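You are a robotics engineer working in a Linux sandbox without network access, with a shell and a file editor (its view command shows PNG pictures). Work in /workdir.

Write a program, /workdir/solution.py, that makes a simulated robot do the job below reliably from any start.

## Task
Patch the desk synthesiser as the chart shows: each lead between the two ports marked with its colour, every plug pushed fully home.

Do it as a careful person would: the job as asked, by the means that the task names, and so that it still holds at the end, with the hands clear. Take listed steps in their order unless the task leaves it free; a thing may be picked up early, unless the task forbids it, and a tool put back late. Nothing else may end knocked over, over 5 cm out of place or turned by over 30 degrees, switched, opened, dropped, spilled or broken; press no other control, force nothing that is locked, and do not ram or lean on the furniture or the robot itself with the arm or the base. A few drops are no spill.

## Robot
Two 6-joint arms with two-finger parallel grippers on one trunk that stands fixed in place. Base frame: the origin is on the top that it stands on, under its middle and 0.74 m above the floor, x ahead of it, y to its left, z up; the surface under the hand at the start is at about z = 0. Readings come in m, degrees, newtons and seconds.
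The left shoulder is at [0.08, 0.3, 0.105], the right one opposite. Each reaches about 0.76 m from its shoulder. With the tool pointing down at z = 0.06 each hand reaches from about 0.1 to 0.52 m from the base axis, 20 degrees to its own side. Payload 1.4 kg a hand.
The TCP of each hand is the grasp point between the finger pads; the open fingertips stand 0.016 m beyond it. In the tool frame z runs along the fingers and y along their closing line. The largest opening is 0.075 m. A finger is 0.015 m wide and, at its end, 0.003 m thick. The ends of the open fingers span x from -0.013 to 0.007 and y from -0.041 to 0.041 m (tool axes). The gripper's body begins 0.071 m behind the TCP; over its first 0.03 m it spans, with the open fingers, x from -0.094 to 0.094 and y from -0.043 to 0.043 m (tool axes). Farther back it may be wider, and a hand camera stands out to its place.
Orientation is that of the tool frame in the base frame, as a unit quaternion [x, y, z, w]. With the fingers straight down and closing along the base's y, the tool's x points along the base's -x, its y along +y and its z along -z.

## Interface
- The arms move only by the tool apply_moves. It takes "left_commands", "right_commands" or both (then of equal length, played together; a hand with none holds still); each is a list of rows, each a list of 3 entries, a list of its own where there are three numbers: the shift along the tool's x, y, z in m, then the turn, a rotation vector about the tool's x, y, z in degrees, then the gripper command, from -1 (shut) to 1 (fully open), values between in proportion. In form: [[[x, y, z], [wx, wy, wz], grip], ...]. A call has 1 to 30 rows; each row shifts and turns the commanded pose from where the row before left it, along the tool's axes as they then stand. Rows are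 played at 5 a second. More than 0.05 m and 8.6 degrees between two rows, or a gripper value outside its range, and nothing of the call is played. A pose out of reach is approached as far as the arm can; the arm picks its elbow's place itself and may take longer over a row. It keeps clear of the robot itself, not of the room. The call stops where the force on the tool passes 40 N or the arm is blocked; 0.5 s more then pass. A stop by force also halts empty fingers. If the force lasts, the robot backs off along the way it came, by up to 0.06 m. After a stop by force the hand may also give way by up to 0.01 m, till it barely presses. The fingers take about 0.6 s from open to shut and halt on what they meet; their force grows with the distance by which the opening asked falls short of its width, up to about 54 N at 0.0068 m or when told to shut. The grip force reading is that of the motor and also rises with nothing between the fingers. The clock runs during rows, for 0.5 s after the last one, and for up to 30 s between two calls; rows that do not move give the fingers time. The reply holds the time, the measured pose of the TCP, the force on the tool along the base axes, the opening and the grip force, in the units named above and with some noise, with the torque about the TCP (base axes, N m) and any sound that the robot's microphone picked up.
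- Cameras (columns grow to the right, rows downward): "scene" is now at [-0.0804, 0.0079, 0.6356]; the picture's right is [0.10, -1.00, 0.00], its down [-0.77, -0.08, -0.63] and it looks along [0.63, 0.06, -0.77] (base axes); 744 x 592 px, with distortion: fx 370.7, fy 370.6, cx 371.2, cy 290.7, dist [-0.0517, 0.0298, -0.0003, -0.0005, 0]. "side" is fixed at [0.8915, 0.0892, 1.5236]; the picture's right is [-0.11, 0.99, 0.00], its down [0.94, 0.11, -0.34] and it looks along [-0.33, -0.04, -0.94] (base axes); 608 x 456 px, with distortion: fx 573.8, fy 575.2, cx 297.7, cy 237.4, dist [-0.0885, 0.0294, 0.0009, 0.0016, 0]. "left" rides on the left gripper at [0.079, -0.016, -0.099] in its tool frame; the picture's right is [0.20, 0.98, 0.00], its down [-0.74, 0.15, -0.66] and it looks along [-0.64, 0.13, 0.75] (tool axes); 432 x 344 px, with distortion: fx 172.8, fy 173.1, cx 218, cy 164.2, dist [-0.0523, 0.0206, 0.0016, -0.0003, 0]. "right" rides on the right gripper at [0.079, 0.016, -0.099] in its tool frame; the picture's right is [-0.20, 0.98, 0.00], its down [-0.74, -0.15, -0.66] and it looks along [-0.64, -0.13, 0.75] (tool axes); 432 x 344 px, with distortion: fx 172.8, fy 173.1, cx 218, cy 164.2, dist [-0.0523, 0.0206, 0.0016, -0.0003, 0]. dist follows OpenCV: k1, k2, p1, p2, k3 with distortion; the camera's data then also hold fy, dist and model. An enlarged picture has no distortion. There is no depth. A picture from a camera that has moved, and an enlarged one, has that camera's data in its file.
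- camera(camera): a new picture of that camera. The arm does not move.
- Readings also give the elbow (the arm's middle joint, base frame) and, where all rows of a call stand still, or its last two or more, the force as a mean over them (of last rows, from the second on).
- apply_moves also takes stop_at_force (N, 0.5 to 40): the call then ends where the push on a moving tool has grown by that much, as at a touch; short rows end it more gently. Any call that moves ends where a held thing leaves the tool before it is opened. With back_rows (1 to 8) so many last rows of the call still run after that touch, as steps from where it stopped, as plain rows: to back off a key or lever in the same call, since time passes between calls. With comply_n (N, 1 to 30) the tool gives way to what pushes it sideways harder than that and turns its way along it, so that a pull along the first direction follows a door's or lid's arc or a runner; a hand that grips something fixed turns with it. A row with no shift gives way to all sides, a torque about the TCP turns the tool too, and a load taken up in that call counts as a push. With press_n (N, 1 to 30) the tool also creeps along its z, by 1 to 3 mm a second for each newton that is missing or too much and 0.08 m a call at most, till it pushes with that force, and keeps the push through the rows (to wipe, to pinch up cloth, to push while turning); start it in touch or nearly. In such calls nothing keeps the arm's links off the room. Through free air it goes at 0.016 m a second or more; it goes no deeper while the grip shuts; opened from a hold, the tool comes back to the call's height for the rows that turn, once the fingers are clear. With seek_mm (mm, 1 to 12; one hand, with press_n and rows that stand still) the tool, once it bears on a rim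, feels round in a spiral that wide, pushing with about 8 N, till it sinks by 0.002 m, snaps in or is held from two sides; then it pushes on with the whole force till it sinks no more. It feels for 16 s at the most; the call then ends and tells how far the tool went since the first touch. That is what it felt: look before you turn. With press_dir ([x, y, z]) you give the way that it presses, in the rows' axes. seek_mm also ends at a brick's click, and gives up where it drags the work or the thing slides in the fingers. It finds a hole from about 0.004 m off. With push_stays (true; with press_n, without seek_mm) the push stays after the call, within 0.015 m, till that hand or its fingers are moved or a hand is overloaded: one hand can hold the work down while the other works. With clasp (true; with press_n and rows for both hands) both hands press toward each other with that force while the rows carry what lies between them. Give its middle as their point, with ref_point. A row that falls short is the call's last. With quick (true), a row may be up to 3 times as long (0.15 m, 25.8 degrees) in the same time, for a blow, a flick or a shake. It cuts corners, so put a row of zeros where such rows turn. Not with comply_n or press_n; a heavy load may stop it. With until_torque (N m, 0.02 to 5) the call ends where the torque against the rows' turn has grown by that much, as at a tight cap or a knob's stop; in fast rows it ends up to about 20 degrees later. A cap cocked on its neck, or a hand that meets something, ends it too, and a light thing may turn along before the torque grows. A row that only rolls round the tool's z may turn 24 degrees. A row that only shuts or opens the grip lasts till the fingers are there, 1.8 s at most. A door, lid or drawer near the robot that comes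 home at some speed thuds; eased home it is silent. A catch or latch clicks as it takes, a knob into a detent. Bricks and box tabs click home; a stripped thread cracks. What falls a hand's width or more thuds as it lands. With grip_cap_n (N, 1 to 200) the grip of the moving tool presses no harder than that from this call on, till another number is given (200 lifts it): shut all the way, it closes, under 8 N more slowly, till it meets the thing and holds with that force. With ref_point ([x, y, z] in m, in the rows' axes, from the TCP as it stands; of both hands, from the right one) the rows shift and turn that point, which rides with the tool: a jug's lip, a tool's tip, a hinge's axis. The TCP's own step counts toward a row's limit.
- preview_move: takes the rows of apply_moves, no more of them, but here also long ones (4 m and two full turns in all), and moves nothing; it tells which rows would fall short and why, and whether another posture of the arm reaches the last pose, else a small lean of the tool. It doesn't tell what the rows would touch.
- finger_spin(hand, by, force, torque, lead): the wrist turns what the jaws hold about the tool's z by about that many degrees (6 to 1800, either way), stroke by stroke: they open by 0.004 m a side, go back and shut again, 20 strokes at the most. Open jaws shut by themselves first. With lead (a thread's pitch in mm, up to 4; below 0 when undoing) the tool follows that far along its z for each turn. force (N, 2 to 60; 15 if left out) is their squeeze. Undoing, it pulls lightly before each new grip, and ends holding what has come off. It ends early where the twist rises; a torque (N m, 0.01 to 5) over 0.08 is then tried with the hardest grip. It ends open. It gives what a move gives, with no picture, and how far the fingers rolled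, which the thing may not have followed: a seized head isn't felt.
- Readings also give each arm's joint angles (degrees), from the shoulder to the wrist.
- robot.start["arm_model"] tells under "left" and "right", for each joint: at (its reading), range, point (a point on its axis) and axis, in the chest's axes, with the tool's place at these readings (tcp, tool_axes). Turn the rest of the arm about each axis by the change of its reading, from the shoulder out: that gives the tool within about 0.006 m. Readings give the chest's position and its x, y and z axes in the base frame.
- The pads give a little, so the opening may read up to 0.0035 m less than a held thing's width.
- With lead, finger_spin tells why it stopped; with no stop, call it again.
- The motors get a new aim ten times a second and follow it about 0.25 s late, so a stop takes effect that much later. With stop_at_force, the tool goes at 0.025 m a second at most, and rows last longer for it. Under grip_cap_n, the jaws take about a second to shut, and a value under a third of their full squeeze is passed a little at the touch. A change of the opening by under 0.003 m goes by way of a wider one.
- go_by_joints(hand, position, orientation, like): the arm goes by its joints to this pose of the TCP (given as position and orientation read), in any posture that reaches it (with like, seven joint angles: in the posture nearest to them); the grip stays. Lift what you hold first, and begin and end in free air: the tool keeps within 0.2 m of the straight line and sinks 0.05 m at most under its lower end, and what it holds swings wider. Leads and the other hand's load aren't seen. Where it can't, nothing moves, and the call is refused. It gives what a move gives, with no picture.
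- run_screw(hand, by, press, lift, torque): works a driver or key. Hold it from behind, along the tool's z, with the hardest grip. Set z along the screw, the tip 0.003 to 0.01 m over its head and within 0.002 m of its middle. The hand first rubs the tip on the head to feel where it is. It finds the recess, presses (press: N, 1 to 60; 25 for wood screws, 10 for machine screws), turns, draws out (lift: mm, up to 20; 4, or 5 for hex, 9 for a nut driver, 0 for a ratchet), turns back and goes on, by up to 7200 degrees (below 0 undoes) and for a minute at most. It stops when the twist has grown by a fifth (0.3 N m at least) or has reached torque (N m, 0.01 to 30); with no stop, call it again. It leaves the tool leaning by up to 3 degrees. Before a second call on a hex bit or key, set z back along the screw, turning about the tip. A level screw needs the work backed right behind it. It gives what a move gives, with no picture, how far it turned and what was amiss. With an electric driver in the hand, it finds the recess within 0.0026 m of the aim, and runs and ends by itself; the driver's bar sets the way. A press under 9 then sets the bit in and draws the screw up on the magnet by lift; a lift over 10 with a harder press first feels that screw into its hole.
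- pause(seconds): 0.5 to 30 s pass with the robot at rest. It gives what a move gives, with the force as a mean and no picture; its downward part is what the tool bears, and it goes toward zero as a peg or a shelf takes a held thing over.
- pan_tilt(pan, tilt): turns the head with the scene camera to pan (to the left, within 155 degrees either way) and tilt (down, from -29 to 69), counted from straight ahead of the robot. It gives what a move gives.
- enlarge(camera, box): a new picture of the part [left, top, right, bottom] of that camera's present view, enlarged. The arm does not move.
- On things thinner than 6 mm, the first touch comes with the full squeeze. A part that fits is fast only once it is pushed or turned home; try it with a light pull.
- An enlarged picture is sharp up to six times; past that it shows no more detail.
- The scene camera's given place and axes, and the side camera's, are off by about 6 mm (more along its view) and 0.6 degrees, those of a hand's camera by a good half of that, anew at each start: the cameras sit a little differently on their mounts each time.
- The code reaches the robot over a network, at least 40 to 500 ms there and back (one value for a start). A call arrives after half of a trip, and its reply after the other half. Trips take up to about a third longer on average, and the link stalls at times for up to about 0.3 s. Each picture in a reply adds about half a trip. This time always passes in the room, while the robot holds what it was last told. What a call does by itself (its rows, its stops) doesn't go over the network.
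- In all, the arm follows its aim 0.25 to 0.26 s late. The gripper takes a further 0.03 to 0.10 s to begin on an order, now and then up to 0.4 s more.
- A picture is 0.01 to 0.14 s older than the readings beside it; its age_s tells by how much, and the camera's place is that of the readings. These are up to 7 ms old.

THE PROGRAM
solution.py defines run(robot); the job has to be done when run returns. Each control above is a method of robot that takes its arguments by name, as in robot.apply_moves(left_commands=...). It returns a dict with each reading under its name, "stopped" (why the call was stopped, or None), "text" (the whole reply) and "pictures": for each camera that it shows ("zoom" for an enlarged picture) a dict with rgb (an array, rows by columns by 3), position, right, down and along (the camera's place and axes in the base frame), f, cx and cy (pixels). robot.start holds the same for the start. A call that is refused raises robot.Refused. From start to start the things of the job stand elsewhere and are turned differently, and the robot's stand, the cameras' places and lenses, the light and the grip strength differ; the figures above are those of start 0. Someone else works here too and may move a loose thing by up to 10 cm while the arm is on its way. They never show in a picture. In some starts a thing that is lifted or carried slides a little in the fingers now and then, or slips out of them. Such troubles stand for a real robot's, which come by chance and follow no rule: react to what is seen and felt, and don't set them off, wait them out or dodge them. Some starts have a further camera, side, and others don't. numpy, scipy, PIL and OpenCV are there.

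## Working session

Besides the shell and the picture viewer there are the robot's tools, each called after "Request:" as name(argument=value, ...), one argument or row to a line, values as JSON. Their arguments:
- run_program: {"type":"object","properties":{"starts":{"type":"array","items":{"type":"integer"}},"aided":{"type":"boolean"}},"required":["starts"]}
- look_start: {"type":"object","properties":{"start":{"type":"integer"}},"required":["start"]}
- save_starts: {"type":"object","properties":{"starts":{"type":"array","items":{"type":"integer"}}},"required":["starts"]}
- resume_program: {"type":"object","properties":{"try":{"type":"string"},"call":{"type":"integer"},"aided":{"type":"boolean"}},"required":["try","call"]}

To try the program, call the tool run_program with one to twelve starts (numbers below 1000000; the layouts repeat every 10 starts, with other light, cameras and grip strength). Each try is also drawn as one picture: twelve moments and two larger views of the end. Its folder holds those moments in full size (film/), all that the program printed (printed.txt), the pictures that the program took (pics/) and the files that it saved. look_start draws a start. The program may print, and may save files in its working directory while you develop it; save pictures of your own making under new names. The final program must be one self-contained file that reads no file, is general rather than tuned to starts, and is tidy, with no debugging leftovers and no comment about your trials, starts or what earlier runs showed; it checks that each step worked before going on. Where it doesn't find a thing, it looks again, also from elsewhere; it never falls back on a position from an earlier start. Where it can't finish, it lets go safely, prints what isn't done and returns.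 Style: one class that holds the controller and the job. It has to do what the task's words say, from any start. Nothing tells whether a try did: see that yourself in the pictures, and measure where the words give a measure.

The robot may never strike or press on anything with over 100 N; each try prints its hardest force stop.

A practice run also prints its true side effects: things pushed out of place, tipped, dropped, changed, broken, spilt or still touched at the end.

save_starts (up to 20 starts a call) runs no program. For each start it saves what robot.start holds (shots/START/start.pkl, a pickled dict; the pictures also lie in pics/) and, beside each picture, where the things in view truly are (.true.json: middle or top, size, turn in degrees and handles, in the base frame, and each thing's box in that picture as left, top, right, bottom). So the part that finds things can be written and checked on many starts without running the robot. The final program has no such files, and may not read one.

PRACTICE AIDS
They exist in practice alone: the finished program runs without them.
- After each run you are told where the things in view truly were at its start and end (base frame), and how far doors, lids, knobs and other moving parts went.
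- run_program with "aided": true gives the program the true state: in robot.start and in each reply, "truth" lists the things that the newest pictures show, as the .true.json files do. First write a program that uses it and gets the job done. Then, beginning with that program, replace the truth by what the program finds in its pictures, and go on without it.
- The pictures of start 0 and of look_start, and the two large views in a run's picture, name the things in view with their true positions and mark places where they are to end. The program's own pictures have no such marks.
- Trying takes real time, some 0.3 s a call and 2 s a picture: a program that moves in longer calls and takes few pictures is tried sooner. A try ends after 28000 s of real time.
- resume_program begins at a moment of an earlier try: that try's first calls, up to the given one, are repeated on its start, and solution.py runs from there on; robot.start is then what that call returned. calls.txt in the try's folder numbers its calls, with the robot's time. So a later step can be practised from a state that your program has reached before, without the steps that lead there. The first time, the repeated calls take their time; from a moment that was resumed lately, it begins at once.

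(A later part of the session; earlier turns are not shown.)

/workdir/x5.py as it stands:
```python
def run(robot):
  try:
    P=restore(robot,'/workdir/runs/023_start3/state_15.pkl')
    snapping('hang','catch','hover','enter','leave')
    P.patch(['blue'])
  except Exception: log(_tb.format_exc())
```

```bash
cd /workdir && wc -l src/*.py dev.py x5.py && cat src/a_head.py src/b_motion.py
```

```text
  238 src/a_head.py
  175 src/b_motion.py
  222 src/c_vision.py
  210 src/d_plugs.py
  137 src/e_plan.py
  134 src/f_steps.py
  231 src/g_hand.py
  110 src/h_job.py
   93 dev.py
    6 x5.py
 1556 total
"""Patches the desk synthesiser as its chart shows.

The printed ports of the panel are the reference for all cameras and both arms.
A plug is taken at a slant, so that leaning the hand the other way stands it
upright; it is steered into its port by sight, pushed home and checked.
Lengths are in metres and angles in radians, unless they are marked with DEG.
"""
import contextlib
import itertools
from types import SimpleNamespace

import cv2
import numpy as np
from scipy.ndimage import maximum_filter
from scipy.optimize import least_squares, linear_sum_assignment
from scipy.spatial.distance import cdist
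from scipy.spatial.transform import Rotation

DEG = np.pi / 180
X, Y, Z = np.eye(3)
HANDS = {"left": 1, "right": -1}

# Arm: link lengths, the tool seen from the wrist, joint ranges and stiffness (N m).
SHOULDER_OUT, UPPER_ARM, FOREARM, WRIST = 0.02, 0.2641, 0.2522, 0.0739
TOOL = np.array([0.044, 0, 0.1663])
JOINT_LOW = np.array([-120, -22, 8, -87, -87, -117]) * DEG
JOINT_HIGH = np.array([120, 100, 150, 87, 87, 117]) * DEG
STIFFNESS = np.array([80, 80, 80, 10, 10, 10])

# Synthesiser, in a frame at its middle port: five columns of three ports.
PANEL_Z, MAT_Z = 0.055, 0.009
PORTS = np.array([[0.048 * row, 0.058 * col, 0] for col in range(-2, 3) for row in range(-1, 2)])
KNOBS = PORTS[1::3] + [-0.104, 0, 0]

# Chart, in the plane of its sheet: a dot for each port, then the dots of the legend.
SHEET_AXES = np.array([[0.5, 0, 0.866], [0, 1, 0], [-0.866, 0, 0.5]])
SHEET_DOTS = np.array([[-0.2 + 0.0432 * row, -0.177 + 0.0522 * col, 0]
                       for col in range(5) for row in range(3)]
                      + [[-0.2525 + 0.042 * row, 0.075, 0] for row in range(6)])

# Plug: its point is the shoulder between body and shaft, its axis runs to the tip.
SHAFT, SHAFT_RADIUS, BODY, BODY_RADIUS, TAIL = 0.03, 0.0031, 0.028, 0.007, 0.038
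SPAN = 0.265  # how far apart the tails of a lead may be without straining it
DROP, TRAIL = 0.322, 0.079  # a plug hangs this far below and behind its mate, held level
ALOFT = 0.15  # a tip this high above the panel clears the loops of finished leads
PINCH = np.array([-0.001, 0, 0.0105])  # where the fingers hold the middle of a plug's body

# Angles between the fingers and a held plug, positive with its tip on the camera's side.
SLANTS = np.array([33, 40, 46, 50, 53, 56, 60, 65, 75, 90, 105, 120, -60, -75, -90, -105, -120]) * DEG
STANDS = (SLANTS > 0) & (SLANTS < 70 * DEG)  # those at which it can be stood in a port
HEADINGS = np.arange(-180, 180, 5) * DEG

# Lead colours: hue and its spread in degrees, and the least saturation.
COLOURS = {"red": (3, 11, 0.42), "orange": (24, 10, 0.55), "yellow": (50, 13, 0.42),
           "green": (122, 35, 0.22), "blue": (219, 20, 0.33), "white": None}


class Setback(Exception):
    """A step did not work; the job looks again and may try it anew."""


def norm(v):
    return np.linalg.norm(v, axis=-1)


def dot(a, b):
    return (a * b).sum(-1)


def unit(v):
    return v / np.maximum(norm(v), 1e-12)[..., None]


def ramp(x, low, high):
    return np.clip((x - low) / (high - low), 0, 1)


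def turn(axis, angle):
    """Rotation matrices about one axis, for any array of angles."""
    cross = np.cross(np.eye(3), axis)
    angle = np.asarray(angle)[..., None, None]
    return np.eye(3) + np.sin(angle) * cross + (1 - np.cos(angle)) * (cross @ cross)


def pose(place, axes=np.eye(3)):
    place = np.asarray(place)
    frame = np.zeros(np.broadcast_shapes(place.shape[:-1], axes.shape[:-2]) + (4, 4))
    frame[..., :3, :3], frame[..., :3, 3], frame[..., 3, 3] = axes, place, 1
    return frame


def twist(motion):
    """The pose made of a shift and a rotation vector."""
    return pose(motion[:3], Rotation.from_rotvec(motion[3:]).as_matrix())


def aimed(heading, lean):
    """Tool axes with the fingers leaning from straight down toward a heading, the camera behind them."""
    return turn(Z, heading) @ turn(Y, np.pi - np.asarray(lean))


def shifted(frame, shift):
    return pose(frame[..., :3, 3] + shift, frame[..., :3, :3])


def out_of(frame, points):
    return points @ frame[:3, :3].T + frame[:3, 3]


def into(frame, points):
    return (points - frame[:3, 3]) @ frame[:3, :3]


def grid(*ranges):
    return np.stack(np.meshgrid(*ranges, indexing="ij"), -1)


def box_distance(points, low, high):
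    beyond = np.maximum(low - points, points - high)
    return norm(np.maximum(beyond, 0)) + np.minimum(beyond.max(-1), 0)


def line_distance(points, start, end):
    along = np.clip((points - start) @ (end - start) / dot(end - start, end - start), 0, 1)
    return norm(points - start - along[..., None] * (end - start))


def project(view, points):
    local = into(view.frame, points)
    return local[..., :2] / np.maximum(local[..., 2:], 1e-3) * view.f + view.centre


def sample(view, image, points):
    """The values of an image of this view at points in the room; zero outside it."""
    pixels = project(view, points).reshape(-1, 2).astype(np.float32)
    padded = np.pad(np.clip(pixels, -9, 9999), ((0, -len(pixels) % 256), (0, 0)))
    values = cv2.remap(image, padded.reshape(-1, 256, 2), None, cv2.INTER_LINEAR)
    return values.reshape(len(padded), -1)[:len(pixels)].reshape(points.shape[:-1] + image.shape[2:])


def in_picture(view, points):
    pixels = project(view, points)
    return ((pixels > 1) & (pixels < np.array(view.rgb.shape[1::-1]) - 2)).all(-1)


class Patcher:
    """The controller of both arms and the patching job."""

    def __init__(self, robot):
        self.robot = robot
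        self.reading = robot.start
        self.random = np.random.default_rng(0)
        self.lenses = dict(robot.start["pictures"])
        self.scene_fix = np.eye(4)
        self.synth = self.mat = None
        self.chart = pose([0.265, 0, 0], SHEET_AXES)  # kept clear of, widely, till it has been seen
        self.marks = []
        self.overview = []
        self.plugs = []
        self.wanted = {}
        self.arms = {}
        for hand, side in HANDS.items():
            base = np.array(robot.start["arm_model"][hand]["point"][0]) * [1, 1, 0]
            arm = SimpleNamespace(hand=hand, side=side, base=base + robot.start["chest position"],
                                  grip=1.0, held=None, errors=np.zeros(18), sightings=[])
            arm.command = self.read_pose(arm)
            arm.mount = np.linalg.inv(arm.command) @ self.camera_pose(self.lenses[hand])
            self.arms[hand] = arm

    # Kinematics

    @staticmethod
    def chain(arm, joints):
        """The tool's pose, and a point and the axis of each joint."""
        swing, shoulder, elbow, bend, wag, roll = np.moveaxis(joints, -1, 0)
        plane = turn(Z, swing)
        points = [arm.base + 0 * plane[..., 0], arm.base + SHOULDER_OUT * plane[..., 0]]
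        for length, pitch in zip((UPPER_ARM, FOREARM, WRIST), np.cumsum([shoulder, elbow, bend], 0)):
            link = plane @ turn(Y, pitch)
            points.append(points[-1] + length * link[..., 2])
        tool = link @ turn(X, -wag) @ turn(Z, roll)
        axes = [plane[..., 2]] + [plane[..., 1]] * 3 + [-link[..., 0], tool[..., 2]]
        return pose(points[-1] + tool @ TOOL, tool), np.stack(points + points[-1:], -2), np.stack(axes, -2)

    @staticmethod
    def solve(arm, tool):
        """The joint angles for tool poses; the elbow comes out straight beyond reach."""
        wrist = tool[..., :3, 3] - tool[..., :3, :3] @ TOOL - arm.base
        swing = np.arctan2(wrist[..., 1], wrist[..., 0])
        axes = turn(Z, -swing) @ tool[..., :3, :3]
        pitch = np.arctan2(axes[..., 0, 2], axes[..., 2, 2]) % (2 * np.pi)
        wag = np.arcsin(np.clip(axes[..., 1, 2], -1, 1))
        roll = np.arctan2(axes[..., 1, 0], axes[..., 1, 1])
        out = norm(wrist[..., :2]) - SHOULDER_OUT - WRIST * np.sin(pitch)
        up = wrist[..., 2] - WRIST * np.cos(pitch)
        fold = (out ** 2 + up ** 2 - UPPER_ARM ** 2 - FOREARM ** 2) / (2 * UPPER_ARM * FOREARM)
        elbow = np.arccos(np.clip(fold, -1, 1))
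        shoulder = np.arctan2(out, up) - np.arctan2(FOREARM * np.sin(elbow), UPPER_ARM + FOREARM * np.cos(elbow))
        return np.stack([swing, shoulder, elbow, pitch - shoulder - elbow, wag, roll], -1)

    def joint_errors(self, arm, joints, errors):
        """How far the joints truly are from their readings: offsets, and sag under the hand."""
        tool, points, axes = self.chain(arm, joints)
        weight = (tool @ [-0.035, 0, -0.1, 1])[..., None, :3]
        lever = dot(np.cross(weight - points, -Z), axes)
        return errors[:6] + lever * np.r_[0, errors[6:9], 0, 0]

    def true_pose(self, arm, joints, errors=None):
        errors = arm.errors if errors is None else errors
        return shifted(self.chain(arm, joints + self.joint_errors(arm, joints, errors))[0], errors[9:12])

    def joints_for(self, arm, tool):
        """The joint readings at which the tool truly has these poses."""
        joints = self.solve(arm, shifted(tool, -arm.errors[9:12]))
        return joints - self.joint_errors(arm, joints - arm.errors[:6], arm.errors)

    def read_pose(self, arm):
        axes = Rotation.from_quat(self.reading[arm.hand + "_orientation"]).as_matrix()
        return pose(self.reading[arm.hand + "_position"], axes)

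    def joints(self, arm):
        """The joints as read, less the play by which the first one trails its motor."""
        joints = self.solve(arm, self.read_pose(arm))
        joints[0] -= 0.16 * DEG * np.tanh((self.solve(arm, arm.command)[0] - joints[0]) / (0.1 * DEG))
        return joints

    def tool(self, arm):
        return self.true_pose(arm, self.joints(arm))

    def opening(self, arm):
        return self.reading[arm.hand + "_gripper_width"]

    def other(self, arm):
        return next(each for each in self.arms.values() if each is not arm)

    def holder(self, plug):
        return next((arm for arm in self.arms.values() if arm.held is plug), None)

    # Motion

    def play(self, arm, path, step=0.04, swing=8 * DEG):
        """Sends the arm along straight pieces between sets of joint angles."""
        corners, poses = [self.solve(arm, arm.command), *path], [arm.command]
        for start, end in zip(corners, corners[1:]):
            probe = self.chain(arm, np.linspace(start, end, 11))[0]
            hops = np.linalg.inv(probe[:-1]) @ probe[1:]
            need = max(norm(hops[:, :3, 3]).max() / step, Rotation.from_matrix(hops[:, :3, :3]).magnitude().max() / swing)
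            poses.extend(self.chain(arm, np.linspace(start, end, int(10 * need) + 2)[1:])[0])
        hops = np.linalg.inv(poses[:-1]) @ poses[1:]
        turns = Rotation.from_matrix(hops[:, :3, :3]).as_rotvec(degrees=True)
        rows = [[hop[:3, 3].tolist(), vector.tolist(), arm.grip] for hop, vector in zip(hops, turns)]
        arm.command = poses[-1]
        for first in range(0, len(rows), 30):
            self.send(arm, rows[first:first + 30])

    def send(self, arm, rows, **options):
        self.reading = self.robot.apply_moves(**{arm.hand + "_commands": rows}, **options)
        self.overview = []
        stopped = self.reading["stopped"]
        if stopped or "out of reach" in self.reading["text"]:
            arm.command = self.read_pose(arm)
            if not stopped:
                with contextlib.suppress(self.robot.Refused):
                    self.reading = self.robot.go_by_joints(hand=arm.hand, position=self.reading[arm.hand + "_position"],
                                                           orientation=self.reading[arm.hand + "_orientation"])
            raise Setback(f"the {arm.hand} arm fell short: {stopped or 'out of reach'}")

    def set_fingers(self, arm, opening):
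        arm.grip = float(2 * opening / 0.075 - 1)
        self.send(arm, [[[0, 0, 0], [0, 0, 0], arm.grip]] * 2)

    def steer(self, arm, now, goal, give=1.0):
        """One step that moves the command by what the tool lacks, never far past where it is."""
        lack = Rotation.from_matrix(goal[:3, :3] @ now[:3, :3].T).as_rotvec()
        axes = Rotation.from_rotvec(lack).as_matrix() @ arm.command[:3, :3]
        wish = self.solve(arm, pose(arm.command[:3, 3] + goal[:3, 3] - now[:3, 3], axes))
        there, lead = self.joints_for(arm, goal), give * np.array([1.2, 1.5, 1.8, 2.5, 2.5, 2]) * DEG
        self.play(arm, [np.clip(wish, there - lead, there + lead)], 0.008, 3 * DEG)

    def settle(self, arm, goal, tolerance, tries=6):
        for _ in range(tries):
            if norm(self.tool(arm)[:3, 3] - goal[:3, 3]) < tolerance:
                break
            self.steer(arm, self.tool(arm), goal)
        return norm(self.tool(arm)[:3, 3] - goal[:3, 3])

    def glide(self, arm, goal, step=0.012):
        """Moves the tool along a straight line."""
        start = self.tool(arm)
        change = Rotation.from_matrix(start[:3, :3].T @ goal[:3, :3]).as_rotvec()
        shares = np.linspace(0, 1, 4)[1:, None]
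        poses = pose(start[:3, 3] + shares * (goal - start)[:3, 3],
                     start[:3, :3] @ Rotation.from_rotvec(shares * change).as_matrix())
        self.play(arm, np.clip(self.joints_for(arm, poses), JOINT_LOW, JOINT_HIGH), step, 4 * DEG)

    def travel(self, arm, goal):
        """Moves to a set of joint angles by a short way that keeps clear of things."""
        start = self.joints(arm)
        shares = (1 - np.cos(np.linspace(0, np.pi, 31))) / 2
        bends = np.sin(np.pi * shares[:, None] * [1, 2, 3]) / [1, 1.5, 3]
        line = start + shares[:, None] * (goal - start)
        ends = self.clearance(arm, line[[0, -1]], self.opening(arm), arm.held)
        room = np.minimum(0.022 if arm.held else 0.035, np.minimum(ends[0] + 0.12 * shares, ends[1] + 0.12 * shares[::-1]) - 0.002)
        best, spread = np.zeros((1, 3, 6)), np.array([5, 7, 9, 12, 12, 12]) * DEG
        for _ in range(8):
            paths = np.clip(line + bends @ best, JOINT_LOW, JOINT_HIGH)
            tools = self.true_pose(arm, paths)
            lack = np.maximum(room - self.clearance(arm, paths, self.opening(arm), arm.held), 0)
            span = self.span(arm, tools)
            strain = np.maximum(span - max(SPAN, span[0, 0], span[0, -1]), 0)
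            trouble = (lack * (1 + lack / 0.01) + 3 * self.brush(arm, paths) + strain).sum(1)
            length = (norm(np.diff(tools[..., :3, 3], axis=1)) + 0.05 * norm(np.diff(paths, axis=1))).sum(1)
            order = np.argsort(10 * trouble + length)
            if len(best) == 1 and trouble[0] < 0.003:
                break
            keep = best[order[:4]]
            best = np.r_[keep, keep[self.random.integers(len(keep), size=36)] + self.random.normal(size=(36, 3, 6)) * spread]
            spread = spread * 0.72
        if arm.held:
            self.play(arm, paths[order[0], 2::2], 0.02, 7 * DEG)
        else:
            self.play(arm, paths[order[0], 3::3])

    def reach(self, arm, goal, opening):
        """Brings an empty hand to a set of joint angles, with the other arm out of the way unless it holds a plug."""
        if not self.other(arm).held:
            self.rest(self.other(arm))
        arm.grip = float(2 * opening / 0.075 - 1)
        self.travel(arm, goal)

    def rest(self, arm):
        """Draws the arm back to its own side, out of the head camera's way."""
        joints = np.array([0, -12, 82, 70, 0, 0]) * DEG
        if abs(self.joints(arm) - joints).max() > 4 * DEG:
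            self.travel(arm, joints)

    # Keeping clear

    @staticmethod
    def hand_balls(arm, opening, laden):
        """Balls (x, y, z, radius) that fill the fingers, the gripper, its camera and a held plug."""
        balls = [(0.085, -0.017 * arm.side, -0.106, 0.02), (-0.044, 0, -0.12, 0.034), (-0.044, 0, -0.166, 0.04)]
        balls += [(x, -0.2 * x * arm.side, -0.108, 0.008) for x in (0.01, 0.03, 0.05)]
        balls += [(x, y, -0.08, 0.021) for x in (-0.075, -0.044, -0.013) for y in (-0.026, 0.026)]
        for back in (0.002, 0.009, 0.02, 0.035, 0.055):
            radius = 0.0015 + 0.14 * back
            for x in np.linspace(0.007 - radius, 1.5 * radius - 0.006 - 1.1 * back, 2 + int(back / 0.02)):
                balls += [(x, side * (opening / 2 + radius), 0.016 - back, radius) for side in (-1, 1)]
        if laden:
            balls += [(*arm.grasp.point + t * arm.grasp.axis, 0.005) for t in (0, 0.013, 0.026)]
        return np.array(balls)

    def clearance(self, arm, joints, opening, skip=None, working=False):
        """The least gap between the hand and other things; working fingers may come nearer to the ground."""
        tools, balls = self.true_pose(arm, joints), self.hand_balls(arm, opening, arm.held and not working)
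        points = (balls[:, :3] @ np.swapaxes(tools[..., :3, :3], -1, -2) + tools[..., None, :3, 3]).astype("f4")
        local = into(self.synth, points)
        gaps = np.minimum(points[..., 2], box_distance(into(self.mat, points), [-0.18, -0.405, -1], [0.163, 0.405, -0.046]))
        gaps = np.minimum(gaps, box_distance(local, [-0.128, -0.15, -1], [0.08, 0.15, 0]))
        if working:
            gaps = gaps + 0.008 * ramp(balls[:, 2], -0.07, -0.01)
        else:
            other = self.other(arm)
            links = self.chain(other, self.joints(other))[1]
            gaps = np.minimum(gaps, np.minimum(line_distance(points, *links[2:4]), line_distance(points, *links[3:5])) - 0.06)
            bulk = self.hand_balls(other, self.opening(other), other.held)
            apart = cdist(points.reshape(-1, 3), out_of(self.tool(other), bulk[:, :3])) - bulk[:, 3]
            gaps = np.minimum(gaps, apart.min(1).reshape(gaps.shape) - 0.01)
        mirrored = np.dstack([local[..., 0], abs(local[..., 1]), local[..., 2]]).reshape(local.shape)
        gaps = np.minimum(gaps, box_distance(mirrored, [-0.132, 0.15, -1], [0.084, 0.162, 0.004]))
        gaps = np.minimum(gaps, box_distance(mirrored, [-0.114, -1, -1], [-0.094, 0.126, 0.017]))
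        gaps = np.minimum(gaps, self.chart_distance(points) - (0 if self.wanted else 0.035))
        gaps = np.minimum(gaps, norm(points[..., :2] - arm.base[:2]) - 0.12)
        for plug in self.plugs:
            if plug is not skip and plug.point is not None and not self.holder(plug):
                gaps = np.minimum(gaps, line_distance(points, plug.point + 0.023 * plug.axis,
                                                      plug.point - TAIL * plug.axis) - BODY_RADIUS)
        return (gaps - balls[:, 3]).min(-1)

    def chart_distance(self, points):
        return box_distance(into(self.chart, points), [-0.305, -0.21, -0.004], [0, 0.21, 0])

    def brush(self, arm, joints):
        """How far the upper arm or the forearm would reach into the chart."""
        links = self.chain(arm, joints + arm.errors[:6])[1] + arm.errors[9:12]
        shares = np.linspace(0, 1, 14)[:, None]
        points = np.concatenate([links[..., i:i + 1, :] * (1 - shares) + links[..., i + 1:i + 2, :] * shares
                                 for i in (1, 2)], -2)
        radii = np.tile(0.028 + 0.06 * (shares[:, 0] - 0.45) ** 2, 2)
        return np.maximum(radii - self.chart_distance(points), 0).max(-1)

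    def tangle(self, tools, skip):
        """How deep the hand would reach into the loops of the other leads that stand in the panel."""
        points = np.swapaxes(tools @ np.array([[0, 0, 0.01, 1], [-0.01, 0, -0.04, 1], [0, 0, -0.09, 1], [0.085, 0, -0.106, 1]]).T, -1, -2)
        depth = 0
        for plug in self.plugs[::2]:
            if None not in (plug.port, plug.mate.port) and plug.colour != skip.colour:
                aside = line_distance(points[..., :2], plug.point[:2], plug.mate.point[:2])
                depth = depth + np.maximum(np.minimum(0.06 - aside, 0.24 - points[..., 2]), 0).mean(-1)
        return depth

    def span(self, arm, tools):
        """How far the held plug's tail would be from that of its mate, if that one is held or plugged in."""
        def tails(arm, tools):
            return (tools @ np.append(arm.grasp.point - (TAIL + 0.015) * arm.grasp.axis, 1))[..., :3]

        other = self.other(arm)
        if arm.held and other.held:
            return norm(tails(arm, tools) - tails(other, self.tool(other)))
        if arm.held and arm.held.mate.port is not None:
            return norm(tails(arm, tools) - arm.held.mate.point - (TAIL + 0.015) * Z)
        return np.zeros(tools.shape[:-2])
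```

```bash
cd /workdir && cat src/c_vision.py
```

```text
    # Cameras

    @staticmethod
    def camera_pose(picture):
        axes = np.array([picture["right"], picture["down"], picture["along"]]).T
        return pose(picture["position"], Rotation.from_matrix(axes).as_matrix())

    def camera_frame(self, camera):
        if camera == "scene":
            return self.scene_fix @ self.camera_pose(self.lenses["scene"])
        arm = self.arms[camera]
        return self.tool(arm) @ arm.mount @ twist(arm.errors[12:])

    def look(self, camera, targets, margin=0.02):
        """An enlarged view of one or more places, as far as the camera takes them in."""
        lens, frame = self.lenses[camera], self.camera_frame(camera)
        whole = SimpleNamespace(frame=frame, f=lens["f"], centre=[lens["cx"], lens["cy"]])
        full = np.array(lens["rgb"].shape[1::-1])
        rim = np.reshape(targets, (-1, 1, 3)) + margin * np.r_[frame[:3, :2].T, -frame[:3, :2].T]
        rim = np.clip(project(whole, rim.reshape(-1, 3)), 0, full)
        half = full / 2 * np.clip((np.ptp(rim, axis=0) / full).max(), 1 / 7, 1)
        middle = np.clip((rim.min(0) + rim.max(0)) / 2, half, full - half)
        box = np.r_[middle - half, middle + half].round().astype(int).tolist()
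        picture = self.robot.enlarge(camera=camera, box=box)["pictures"]["zoom"]
        return SimpleNamespace(camera=camera, frame=frame, rgb=picture["rgb"].astype(np.float32) / 255,
                               f=picture["f"], centre=np.array([picture["cx"], picture["cy"]]), layers={},
                               hands=[(arm, self.tool(arm), self.opening(arm)) for arm in self.arms.values()])

    # Panel and chart

    @staticmethod
    def ink(view, frame, middle, half, step):
        """A face-on map of the dark print round a point of a plane."""
        xs, ys = (np.arange(-round(h / step), round(h / step) + 1) * step for h in half)
        points = out_of(frame, grid(xs, ys, [0])[:, :, 0] + middle)
        shown = in_picture(view, points)
        grey = sample(view, view.rgb, points).mean(-1)
        paper = cv2.morphologyEx(grey, cv2.MORPH_CLOSE, np.ones((int(0.011 / step) | 1,) * 2))
        return (paper - grey) / (paper + 0.08) * shown

    @staticmethod
    def ring(step, radius, hole):
        reach = round(0.0108 / step)
        r = norm(grid(*[np.arange(-reach, reach + 1) * step] * 2))
        soft = max(0.0006, 0.8 * step)
        return (0.8 * ramp(hole - r, -soft / 2, soft / 2) + 0.6 * np.exp(-((r - radius) / soft) ** 2)).astype("f4")

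    @staticmethod
    def best_shift(responses, spots, step):
        """Where a pattern of spots meets the most response, each in its map: mean and shift."""
        total = sum(np.roll(response, -(spot[:2] / step).round().astype(int), (0, 1))
                    for response, spot in zip(responses, spots)) / len(spots)
        index = np.unravel_index(total.argmax(), total.shape)
        return total.max(), np.append((index - (np.array(total.shape) - 1) / 2) * step, 0)

    @staticmethod
    def widened(response):
        return cv2.GaussianBlur(cv2.dilate(np.maximum(response, 0) ** 2, np.ones((7, 7))), (0, 0), 1.5)

    def search_panel(self, view, guess, reach, turns):
        """The pose near the guess at which the panel's marks show best in this view."""
        ink, responses = self.ink(view, guess, 0, (reach + 0.09, reach + 0.14), 0.0008), []
        for _, pattern in self.marks:
            pattern = cv2.GaussianBlur(pattern, (3, 3), 0)[::2, ::2]
            padded = np.pad(ink, [(size // 2, (size - 1) // 2) for size in pattern.shape])
            responses.append(self.widened(cv2.matchTemplate(padded, pattern, cv2.TM_CCOEFF_NORMED)))
        spots = np.array([middle for middle, _ in self.marks])
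        fits = [(*self.best_shift(responses, spots @ turn(Z, yaw).T, 0.0008), yaw) for yaw in turns]
        _, shift, yaw = max(fits, key=lambda fit: fit[0])
        return guess @ pose(shift, turn(Z, yaw))

    def match_marks(self, view, synth, reach):
        """The panel's marks that show within reach of where they should, and their pixels."""
        step, found, pixels = 0.0004, [], []
        for middle, pattern in self.marks:
            half = (np.array(pattern.shape) // 2) * step
            if not in_picture(view, out_of(synth, middle + grid([-1, 1], [-1, 1], [0]) * [*half, 0] * 0.7)).all():
                continue
            match = cv2.matchTemplate(self.ink(view, synth, middle, half + reach, step), pattern, cv2.TM_CCOEFF_NORMED)
            i, j = np.unravel_index(match.argmax(), match.shape)
            if match[i, j] < 0.66 or not (0 < i < len(match) - 1 and 0 < j < match.shape[1] - 1):
                continue
            fine = [(a - c) / min(2 * (a - 2 * b + c), -1e-9)
                    for a, b, c in (match[i - 1:i + 2, j], match[i, j - 1:j + 2])]
            shift = (np.add((i, j), fine) - (np.array(match.shape) - 1) / 2) * step
            found.append(middle)
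            pixels.append(project(view, out_of(synth, middle + [*shift, 0])))
        return np.reshape(found, (-1, 3)), np.reshape(pixels, (-1, 2))

    def register(self, view, slack=0.003):
        """Corrects the view's pose by the marks on the panel; returns how many of them agree."""
        first, motion = view.frame, np.zeros(6)
        spread = np.repeat([slack, 3 * slack], 3)

        def misses(motion):
            view.frame = first @ twist(motion * spread)
            return np.r_[(project(view, out_of(self.synth, found)) - pixels).ravel() / 0.4, motion]

        for reach in (0.014, 0.003):
            found, pixels = self.match_marks(view, self.synth, reach)
            for loss in ("soft_l1", "cauchy"):
                motion = least_squares(misses, motion, loss=loss, f_scale=1.5, max_nfev=40).x
            agreeing = (norm(misses(motion)[:-6].reshape(-1, 2)) < 3).sum()
        if agreeing < 2:
            view.frame = first
        return agreeing

    def find_panel(self):
        """Finds the synthesiser, corrects the head camera by it and learns its lettering."""
        ahead = pose([0.43, 0, PANEL_Z])
        for pan, tilt in ((0, 55), (-20, 50), (20, 50), (0, 40)):
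            self.reading = self.robot.pan_tilt(pan=pan, tilt=tilt)
            self.lenses["scene"] = self.robot.camera(camera="scene")["pictures"]["scene"]
            view = self.look("scene", ahead[:3, 3], 0.28)
            self.marks = [(port, self.ring(0.0004, 0.0081, 0.0038)) for port in PORTS]
            self.synth = self.search_panel(view, ahead, 0.2, np.arange(-40, 41, 2) * DEG)
            view = self.look("scene", self.synth[:3, 3], 0.13)
            if self.follow_panel(view, self.synth) and self.register(view) >= 12:
                self.scene_fix = view.frame @ np.linalg.inv(self.camera_pose(self.lenses["scene"]))
                for label in np.r_[PORTS + 0.0175 * X, PORTS[::3] - 0.027 * X]:
                    self.marks.append((label, self.ink(view, self.synth, label, (0.0072, 0.018), 0.0004)))
                self.mat = self.synth
                return
        raise Setback("the synthesiser was not found")

    def follow_panel(self, view, guess):
        """Slides and turns the synthesiser's pose on the desk till it fits a head camera view."""
        found, pixels = self.match_marks(view, guess, 0.008)
        if len(found) < 5:
            return False

        def moved(slide):
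            return guess @ pose([*slide[:2], 0], turn(Z, slide[2]))

        fit = least_squares(lambda slide: (project(view, out_of(moved(slide), found)) - pixels).ravel(),
                            np.zeros(3), loss="soft_l1")
        if np.median(abs(fit.fun)) > 4:
            return False
        self.synth = moved(fit.x)
        return True

    def track_panel(self):
        """Checks where the synthesiser stands now; returns the head camera's view of it."""
        view = self.look("scene", self.synth[:3, 3], 0.13)
        if not self.follow_panel(view, self.synth):
            guess = self.search_panel(self.look("scene", self.synth[:3, 3], 0.25), self.synth, 0.13, np.arange(-30, 31, 2) * DEG)
            view = self.look("scene", guess[:3, 3], 0.13)
            if not self.follow_panel(view, guess):
                raise Setback("the synthesiser's ports do not show")
        for plug in self.plugs:
            if plug.port is not None:
                plug.point = np.append(self.hole(plug.port)[:2], plug.point[2])
        return view

    def hole(self, port):
        return out_of(self.synth, PORTS[port])

    def learn_errors(self, arm, view):
        """Refits the arm's errors to all camera poses that the panel has shown so far."""
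        arm.sightings.append((self.joints(arm), view.frame))
        joints, frames = map(np.array, zip(*arm.sightings))
        spread = np.repeat([2 * DEG, 0.02, 0.002, 0.003, 0.005, 0.4 * DEG], [9, 2, 1, 2, 1, 3])
        probes = np.array([[0, 0, 0.04, 1], [0.06, 0, 0.16, 1], [-0.06, 0, 0.16, 1], [0, -0.08, 0.16, 1]]).T

        def misses(errors):
            cameras = self.true_pose(arm, joints, errors * spread) @ arm.mount @ twist((errors * spread)[12:])
            return np.r_[((cameras - frames) @ probes)[:, :3].ravel() / 0.0007, errors]

        arm.errors = least_squares(misses, arm.errors / spread, loss="soft_l1", f_scale=2).x * spread

    def read_chart(self, view):
        """Finds the chart in a view and notes the colour that it gives each port."""
        step, fits = 0.001, []
        for x, yaw in itertools.product(np.arange(0.2, 0.33, 0.012), np.arange(-12, 13, 3) * DEG):
            sheet = pose([x, 0, 0], turn(Z, yaw) @ SHEET_AXES) @ pose([-0.15, 0, 0])
            response = self.widened(self.dot_response(view, sheet, (0.15, 0.32), step))
            score, shift = self.best_shift(itertools.repeat(response), SHEET_DOTS + 0.15 * X, step)
            fits.append((score - abs(shift[0]), sheet @ pose(shift + 0.15 * X)))
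        sheet = max(fits, key=lambda fit: fit[0])[1]
        spots, scores = [], []
        for spot in SHEET_DOTS:
            response = self.dot_response(view, sheet @ pose(spot), (0.018, 0.018), step / 2)
            index = np.unravel_index(response.argmax(), response.shape)
            spots.append(spot + np.append(np.subtract(index, len(response) // 2) * step / 2, 0))
            scores.append(response.max())
        pixels = project(view, out_of(sheet, np.array(spots)))

        def standing(place):
            return pose([*place[:2], 0], turn(Z, place[2]) @ SHEET_AXES)

        fit = least_squares(lambda place: (project(view, out_of(standing(place), SHEET_DOTS)) - pixels).ravel(),
                            [*sheet[:2, 3], 0], loss="soft_l1")
        if min(scores[:15]) < 0.3 or np.median(abs(fit.fun)) > 2.5:
            return False
        patch = grid([-1, 0, 1], [-1, 0, 1], [0]).reshape(-1, 3) * 0.003
        spots = np.array(spots)[:, None] + patch
        fill = np.median(sample(view, view.rgb, out_of(sheet, spots)), 1)
        beside = np.concatenate([spots + 0.018 * Y, spots - 0.018 * Y], 1)
        paper = np.percentile(sample(view, view.rgb, out_of(sheet, beside)).mean(-1), 70, axis=1)
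        likeness = np.array([self.colour_map(fill[None], colour, 2)[0] for colour in COLOURS])
        likeness[-1] *= ramp(fill.mean(1) / (paper + 0.001), 0.8, 1.2)
        rows, ports = linear_sum_assignment(np.repeat(likeness[:, :15], 2, 0), maximize=True)
        if likeness[rows // 2, ports].min() < 0.1:
            return False
        self.chart = standing(fit.x)
        self.wanted = dict(zip(COLOURS, ports.reshape(-1, 2).tolist()))
        return True

    @staticmethod
    def dot_response(view, sheet, half, step):
        """A face-on map of how much each place of the sheet looks like the middle of a dot."""
        xs, ys = (np.arange(-round(h / step), round(h / step) + 1) * step for h in half)
        image = sample(view, view.rgb, out_of(sheet, grid(xs, ys, [0])[:, :, 0])).min(-1)
        down, across = np.gradient(cv2.GaussianBlur(image, (0, 0), 0.0006 / step))
        slope = (down + 1j * across) ** 2
        slope /= abs(slope) + (12 * step) ** 2
        offsets = grid(*[np.arange(-round(0.012 / step), round(0.012 / step) + 1) * step] * 2) @ [1, 1j]
        rim = np.exp(-((abs(offsets) - 0.0085) / 0.0016) ** 2)
        rim = rim / rim.sum() * np.exp(2j * np.angle(offsets))
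        return sum(cv2.matchTemplate(part(slope).astype("f4"), part(rim).astype("f4"), cv2.TM_CCORR)
                   for part in (np.real, np.imag))
```

```bash
cd /workdir && cat src/d_plugs.py
```

```text
    # Seeing plugs

    @staticmethod
    def colour_map(rgb, colour, leeway=1):
        """How much each pixel looks like the lead's colour, from 0 to 1."""
        hue, saturation, value = cv2.split(cv2.cvtColor(rgb, cv2.COLOR_RGB2HSV))
        if COLOURS[colour] is None:
            return ramp(saturation, 0.36, 0.2) * ramp(value, 0.15, 0.7)
        middle, spread, least = COLOURS[colour]
        off = abs((hue - middle + 180) % 360 - 180) / spread
        return ramp(off, 1.3 * leeway, 0.7 / leeway) * ramp(saturation, least - 0.08, least + 0.1) * ramp(value, 0.05, 0.14)

    def layers(self, view, colour, blur):
        """The view's colours and its likeness to the lead, blurred by so many pixels."""
        key = colour, max(round(2 * np.log2(blur)), -1)
        if key not in view.layers:
            layers = np.dstack([np.sqrt(view.rgb), self.colour_map(view.rgb, colour)]).astype(np.float32)
            view.layers[key] = cv2.GaussianBlur(layers, (0, 0), 2 ** (key[1] / 2))
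        return view.layers[key]

    @staticmethod
    def outline(points, axes, eye):
        """Samples of plugs' outlines as seen from the eye: place, outward direction, station."""
        sides = ([(t, BODY_RADIUS) for t in np.linspace(-0.002, 0.002 - BODY, 8)]
                 + [(t, SHAFT_RADIUS) for t in np.linspace(0.006, SHAFT - 0.003, 7)]
                 + [(-0.033, 0.00375), (-0.036, 0.0033)])
        rims = ([(-0.0001, 0.0068, a, 1) for a in (35, 50, 130, 145)]
                + [(0.0001 - BODY, 0.0068, a, -1) for a in (30, 40, 140, 150)]
                + [(SHAFT, 0.0016, a, 1) for a in (65, 90, 115)])
        station, radius, angle, end = np.array([(*side, a, 0) for side in sides for a in (0, 180)] + rims).T
        axes = axes[..., None, :]
        middles = points[..., None, :] + station[:, None] * axes
        ray = unit(eye - middles)
        across = unit(np.cross(axes, ray))
        depth = np.cross(across, axes) * -np.sign(dot(ray, axes) * end)[..., None]
        cos, sin = np.cos(angle * DEG)[:, None], np.sin(angle * DEG)[:, None]
        lengthwise = np.cross(ray, across) * end[:, None]
        outward = unit(across * cos * (abs(dot(ray, axes))[..., None] + 1e-6) + lengthwise * sin)
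        return middles + radius[:, None] * (across * cos + depth * sin), outward, station

    def hidden(self, view, points):
        """Which points a hand, an arm, the synthesiser or the picture's edge hides."""
        eye = view.frame[:3, 3]
        steps = np.cumsum(np.linspace(0.001, 0.008, 20) if view.camera in HANDS else np.linspace(0.001, 0.028, 32))
        sight = points[..., None, :] + unit(eye - points)[..., None, :] * steps[:, None]
        blocked = box_distance(into(self.synth, sight), [-0.128, -0.16, -0.05], [0.08, 0.16, 0]) < 0
        for arm, tool, opening in view.hands:
            x, y, z = np.moveaxis(into(tool, sight), -1, 0)
            back, out = 0.018 - z, abs(y) - opening / 2
            within = (back > 0) & (back < 0.18) & (x < 0.008) & (x > np.maximum(-0.009 - 1.2 * back, -0.096))
            blocked |= within & np.where(back < 0.075, (out > 0.0003) & (out < 0.005 + 0.35 * back), abs(y) < 0.045)
            if view.camera != arm.hand:
                links = self.chain(arm, self.solve(arm, tool))[1][1:5]
                for start, end in zip(links, links[1:]):
                    blocked |= line_distance(sight, start, end) < 0.035
        return blocked.any(-1) | ~in_picture(view, points)

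    def edge_strength(self, colour, inner, outer, station):
        """How much pairs of samples just inside and outside an outline speak for it."""
        contrast = norm(inner[..., :3] - outer[..., :3])
        likeness = inner[..., 3] * (1 - (0.8 if COLOURS[colour] else 0.2) * outer[..., 3])
        metal = 1 - inner[..., 3] * (0.8 if COLOURS[colour] else 0)
        return contrast / (contrast + 0.06) * np.where(station > 0, metal, likeness)

    def plug_scores(self, view, colour, points, axes, gap):
        """The edge strength along the outlines of supposed plugs, with gap as the tolerance."""
        places, outward, station = self.outline(points, axes, view.frame[:3, 3])
        depth = max(np.mean(into(view.frame, points)[..., 2]), 0.05)
        layers = self.layers(view, colour, 0.5 * gap * view.f / depth)
        inner, outer = (sample(view, layers, places + side * gap * outward) for side in (-1, 1))
        return self.edge_strength(colour, inner, outer, station) * in_picture(view, places + 2 * gap * outward)

    def scatter_fit(self, views, colour, place, spread):
        """The plug pose that fits best among those that place makes of parameters round zero."""
        tries = self.random.normal(size=(700, len(spread))) * spread
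        for gap, width in ((0.0022, 0.35), (0.0016, 0.18), (0.001, 0.08), (0.0007, 0)):
            points, axes = place(tries)
            scores = sum(self.plug_scores(view, colour, points, axes, gap).mean(-1) for view in views)
            best = tries[np.argsort(-scores)[:12]]
            tries = np.r_[best, np.repeat(best, 25, 0) + self.random.normal(size=(300, len(spread))) * spread * width]
        return points[scores.argmax()], axes[scores.argmax()]

    def edge_fit(self, views, colour, point, axis, ties=(), drift=np.zeros(3), slack=0.0005):
        """Fits a plug to the edges near its outline; returns point, axis, drift and scores.

        A tie (station, normal, offset, tolerance) keeps a point of the axis near a plane.
        The drift, about as large as slack, is how far off a hand's camera sees the plug.
        """
        def seen_at(view):
            return point + drift * (view.camera in HANDS)

        offsets = np.arange(-34, 35) * 0.0001
        shown = [~self.hidden(view, self.outline(seen_at(view), axis, view.frame[:3, 3])[0]) for view in views]
        for width in (1.2, 1, 0.8, 0.6, 0.5, 0.4, 0.35, 0.3, 0.25, 0.25, 0.25):
            rows = [np.eye(9)[6:] / slack, np.eye(9)[:6] / np.repeat([0.003, 0.1, 1], 3), [np.r_[0 * X, axis, 0 * X] * 1e4]]
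            sides = [-drift / slack, np.zeros(7)]
            for station, normal, offset, tolerance in ties:
                rows.append([np.r_[normal, station * normal, 0 * X] / tolerance])
                sides.append([(offset - (point + station * axis) @ normal) / tolerance])
            for view, seen in zip(views, shown):
                places, outward, station = self.outline(seen_at(view), axis, view.frame[:3, 3])
                pixel = norm(point - view.frame[:3, 3]) / view.f
                lag = 2 * int(np.clip(round(1.2 * pixel / 0.0001), 3, 10))
                profile = sample(view, self.layers(view, colour, 0.7),
                                 places[:, None] + outward[:, None] * offsets[:, None])
                middles = offsets[lag // 2:-lag // 2]
                contrast = norm(profile[:, :-lag, :3] - profile[:, lag:, :3])
                weight = self.edge_strength(colour, profile[:, :-lag], profile[:, lag:], station[:, None]) ** 2
                weight *= np.exp(-0.5 * (middles / max(width * 0.001, pixel)) ** 2)
                shift = (weight * contrast) @ middles / ((weight * contrast).sum(1) + 1e-9)
                trust = np.sqrt(weight.max(1)) * seen / (0.0002 + 0.5 * pixel)
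                rows.append(np.c_[outward, station[:, None] * outward, outward * (view.camera in HANDS)] * trust[:, None])
                sides.append(1.3 * shift * trust)
            change = np.linalg.lstsq(np.concatenate(rows), np.concatenate(sides), rcond=None)[0]
            point, axis, drift = point + change[:3], unit(axis + change[3:6]), drift + change[6:]
        scores = np.array([self.plug_scores(view, colour, seen_at(view), axis, 0.0007) for view in views]) * shown
        body, shaft = (scores[:, part].sum() / max(np.array(shown)[:, part].sum(), 8)
                       for part in (station < 0, station > 0))
        return SimpleNamespace(point=point, axis=axis, drift=drift, body=body, shaft=shaft, score=body ** 0.6 * shaft ** 0.4)

    def ground(self, points):
        """The height of the desk, the mat or the panel under the points."""
        on_mat = box_distance(into(self.mat, points)[..., :2], [-0.18, -0.405], [0.163, 0.405]) < 0
        on_panel = box_distance(into(self.synth, points)[..., :2], [-0.128, -0.16], [0.08, 0.16]) < 0
        return np.where(on_panel, PANEL_Z, MAT_Z * on_mat)

    def blobs(self, view, colour, middle, reach):
        """Where things of the colour and as thick as a plug's body would rest on the desk."""
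        offsets = np.arange(-reach, reach, 0.001)
        points = grid(offsets, offsets, [0])[:, :, 0] + middle
        layers = sample(view, self.layers(view, colour, 0.7), points)
        likeness = layers[..., 3] * (1 if COLOURS[colour] else 2 * layers[..., :3].min(-1) ** 2)
        thick, wide = (cv2.morphologyEx(likeness, cv2.MORPH_OPEN, cv2.getStructuringElement(cv2.MORPH_ELLIPSE, (k, k)))
                       for k in (9, 29))
        strength = cv2.GaussianBlur(thick - wide, (0, 0), 6)
        peaks = (strength == cv2.dilate(strength, np.ones((15, 15)))) & (strength > 0.08)
        eye = view.frame[:3, 3]
        rays = (points[peaks] - eye)[:, None]
        sight = eye + rays * (np.arange(0.07, 0.0065, -0.001)[:, None] - eye[2]) / rays[..., 2:]
        resting = sight[np.arange(len(rays)), np.argmax(sight[..., 2] < self.ground(sight) + BODY_RADIUS + 0.0005, 1)]
        able = (into(self.mat, resting)[:, 0] < 0.17) & (self.chart_distance(resting) > 0.02)
        if not COLOURS[colour]:
            able &= resting[:, 2] < 0.03
        return resting[able & ~self.hidden(view, resting)]

    def likely_plugs(self, view, colour, middle, reach):
        """For each blob, the plug lying or leaning there whose outline shows best."""
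        tries = grid([-0.005, 0, 0.005], [-0.002, 0.002], [0], HEADINGS[::2], [0, 0.6]).reshape(-1, 5)
        guesses = []
        for resting in self.blobs(view, colour, middle, reach):
            scores = self.plug_scores(view, colour, *self.leaning(view, resting, tries), 0.0025).mean(-1)
            guesses.append(SimpleNamespace(camera=view.camera, resting=resting, score=scores.max()))
        return guesses

    @staticmethod
    def leaning(view, resting, tries):
        """Plugs seen at a resting place, from shifts along, across and up, heading and dip."""
        along, across, up, heading, dip = tries.T
        level, ray = turn(Z, heading), view.frame[:3, 3] - resting
        axes = (level @ turn(Y, dip))[..., 0]
        rise = np.maximum(0.044 * abs(np.sin(dip)) - 0.005, 0) + np.maximum(up, 0)
        return (resting + (along + BODY / 2)[:, None] * axes + across[:, None] * level[..., 1]
                + rise[:, None] * ray / ray[2]), axes

    def spot_plugs(self, colour, guesses, found, count):
        """Takes a close look at the best guesses and adds the loose plugs that show, up to count."""
        standing = [plug for plug in self.plugs if plug.colour == colour and plug.port is not None]
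        for guess in sorted(guesses, key=lambda guess: -guess.score)[:5]:
            eye = self.camera_frame(guess.camera)[:3, 3]
            if len(found) >= count or guess.score < 0.25:
                break
            if any(line_distance(self.middle(each), eye, guess.resting) < 0.014 for each in found + standing):
                continue
            fit = self.fit_on_ray(self.look(guess.camera, guess.resting, 0.065), colour, guess.resting)
            if (fit.score > 0.42 and fit.body > (0.4 if COLOURS[colour] else 0.5)
                    and all(norm(self.middle(fit) - self.middle(each)) > 0.012 for each in found + standing)):
                found.append(fit)

    def fit_on_ray(self, view, colour, resting):
        """Fits a plug whose body shows in the view as if it rested at this place."""
        tries = grid(np.linspace(-0.009, 0.009, 5), [-0.003, 0, 0.003], [0], HEADINGS[::2], [0, 0.5, 1]).reshape(-1, 5)
        scores = self.plug_scores(view, colour, *self.leaning(view, resting, tries), 0.002).mean(-1)
        fits = []
        for _ in range(2):
            best = tries[scores.argmax()]
            scores[np.cos(tries[:, 3] - best[3]) > 0] = 0
            start = self.scatter_fit([view], colour, lambda change: self.leaning(view, resting, best + change),
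                                     np.array([0.003, 0.002, 0.012, 0.15, 0.3]))
            fits.append(self.rested([view], colour, self.edge_fit([view], colour, *start)))
        return max(fits, key=lambda fit: fit.score)

    def rested(self, views, colour, fit, slack=0.0005):
        """Refits a loose plug as resting on what is under it: flat, unless a tilt fits clearly better."""
        stations = np.array([SHAFT - 0.001, 0, -BODY])
        points = fit.point + stations[:, None] * fit.axis
        rest = self.ground(points) + norm(fit.axis[:2]) * np.array([SHAFT_RADIUS, BODY_RADIUS, BODY_RADIUS])
        lowest = np.argmin(points[:, 2] - rest)
        if abs(points[lowest, 2] - rest[lowest]) > 0.015:
            return fit
        tilted = self.edge_fit(views, colour, fit.point, fit.axis, [(stations[lowest], Z, rest[lowest], 0.001)], fit.drift, slack)
        rays, height = points - views[0].frame[:3, 3], self.ground(self.middle(fit)) + BODY_RADIUS
        points = points + rays * (height - points[:, 2:]) / rays[:, 2:]
        flat = self.edge_fit(views, colour, points[1], unit(points[0] - points[2]),
                             [(station, Z, height, 0.00005) for station in (0, -BODY)], fit.drift, slack)
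        return flat if flat.score > 0.93 * tilted.score else tilted

    @staticmethod
    def middle(plug):
        return plug.point - plug.axis * BODY / 2
```

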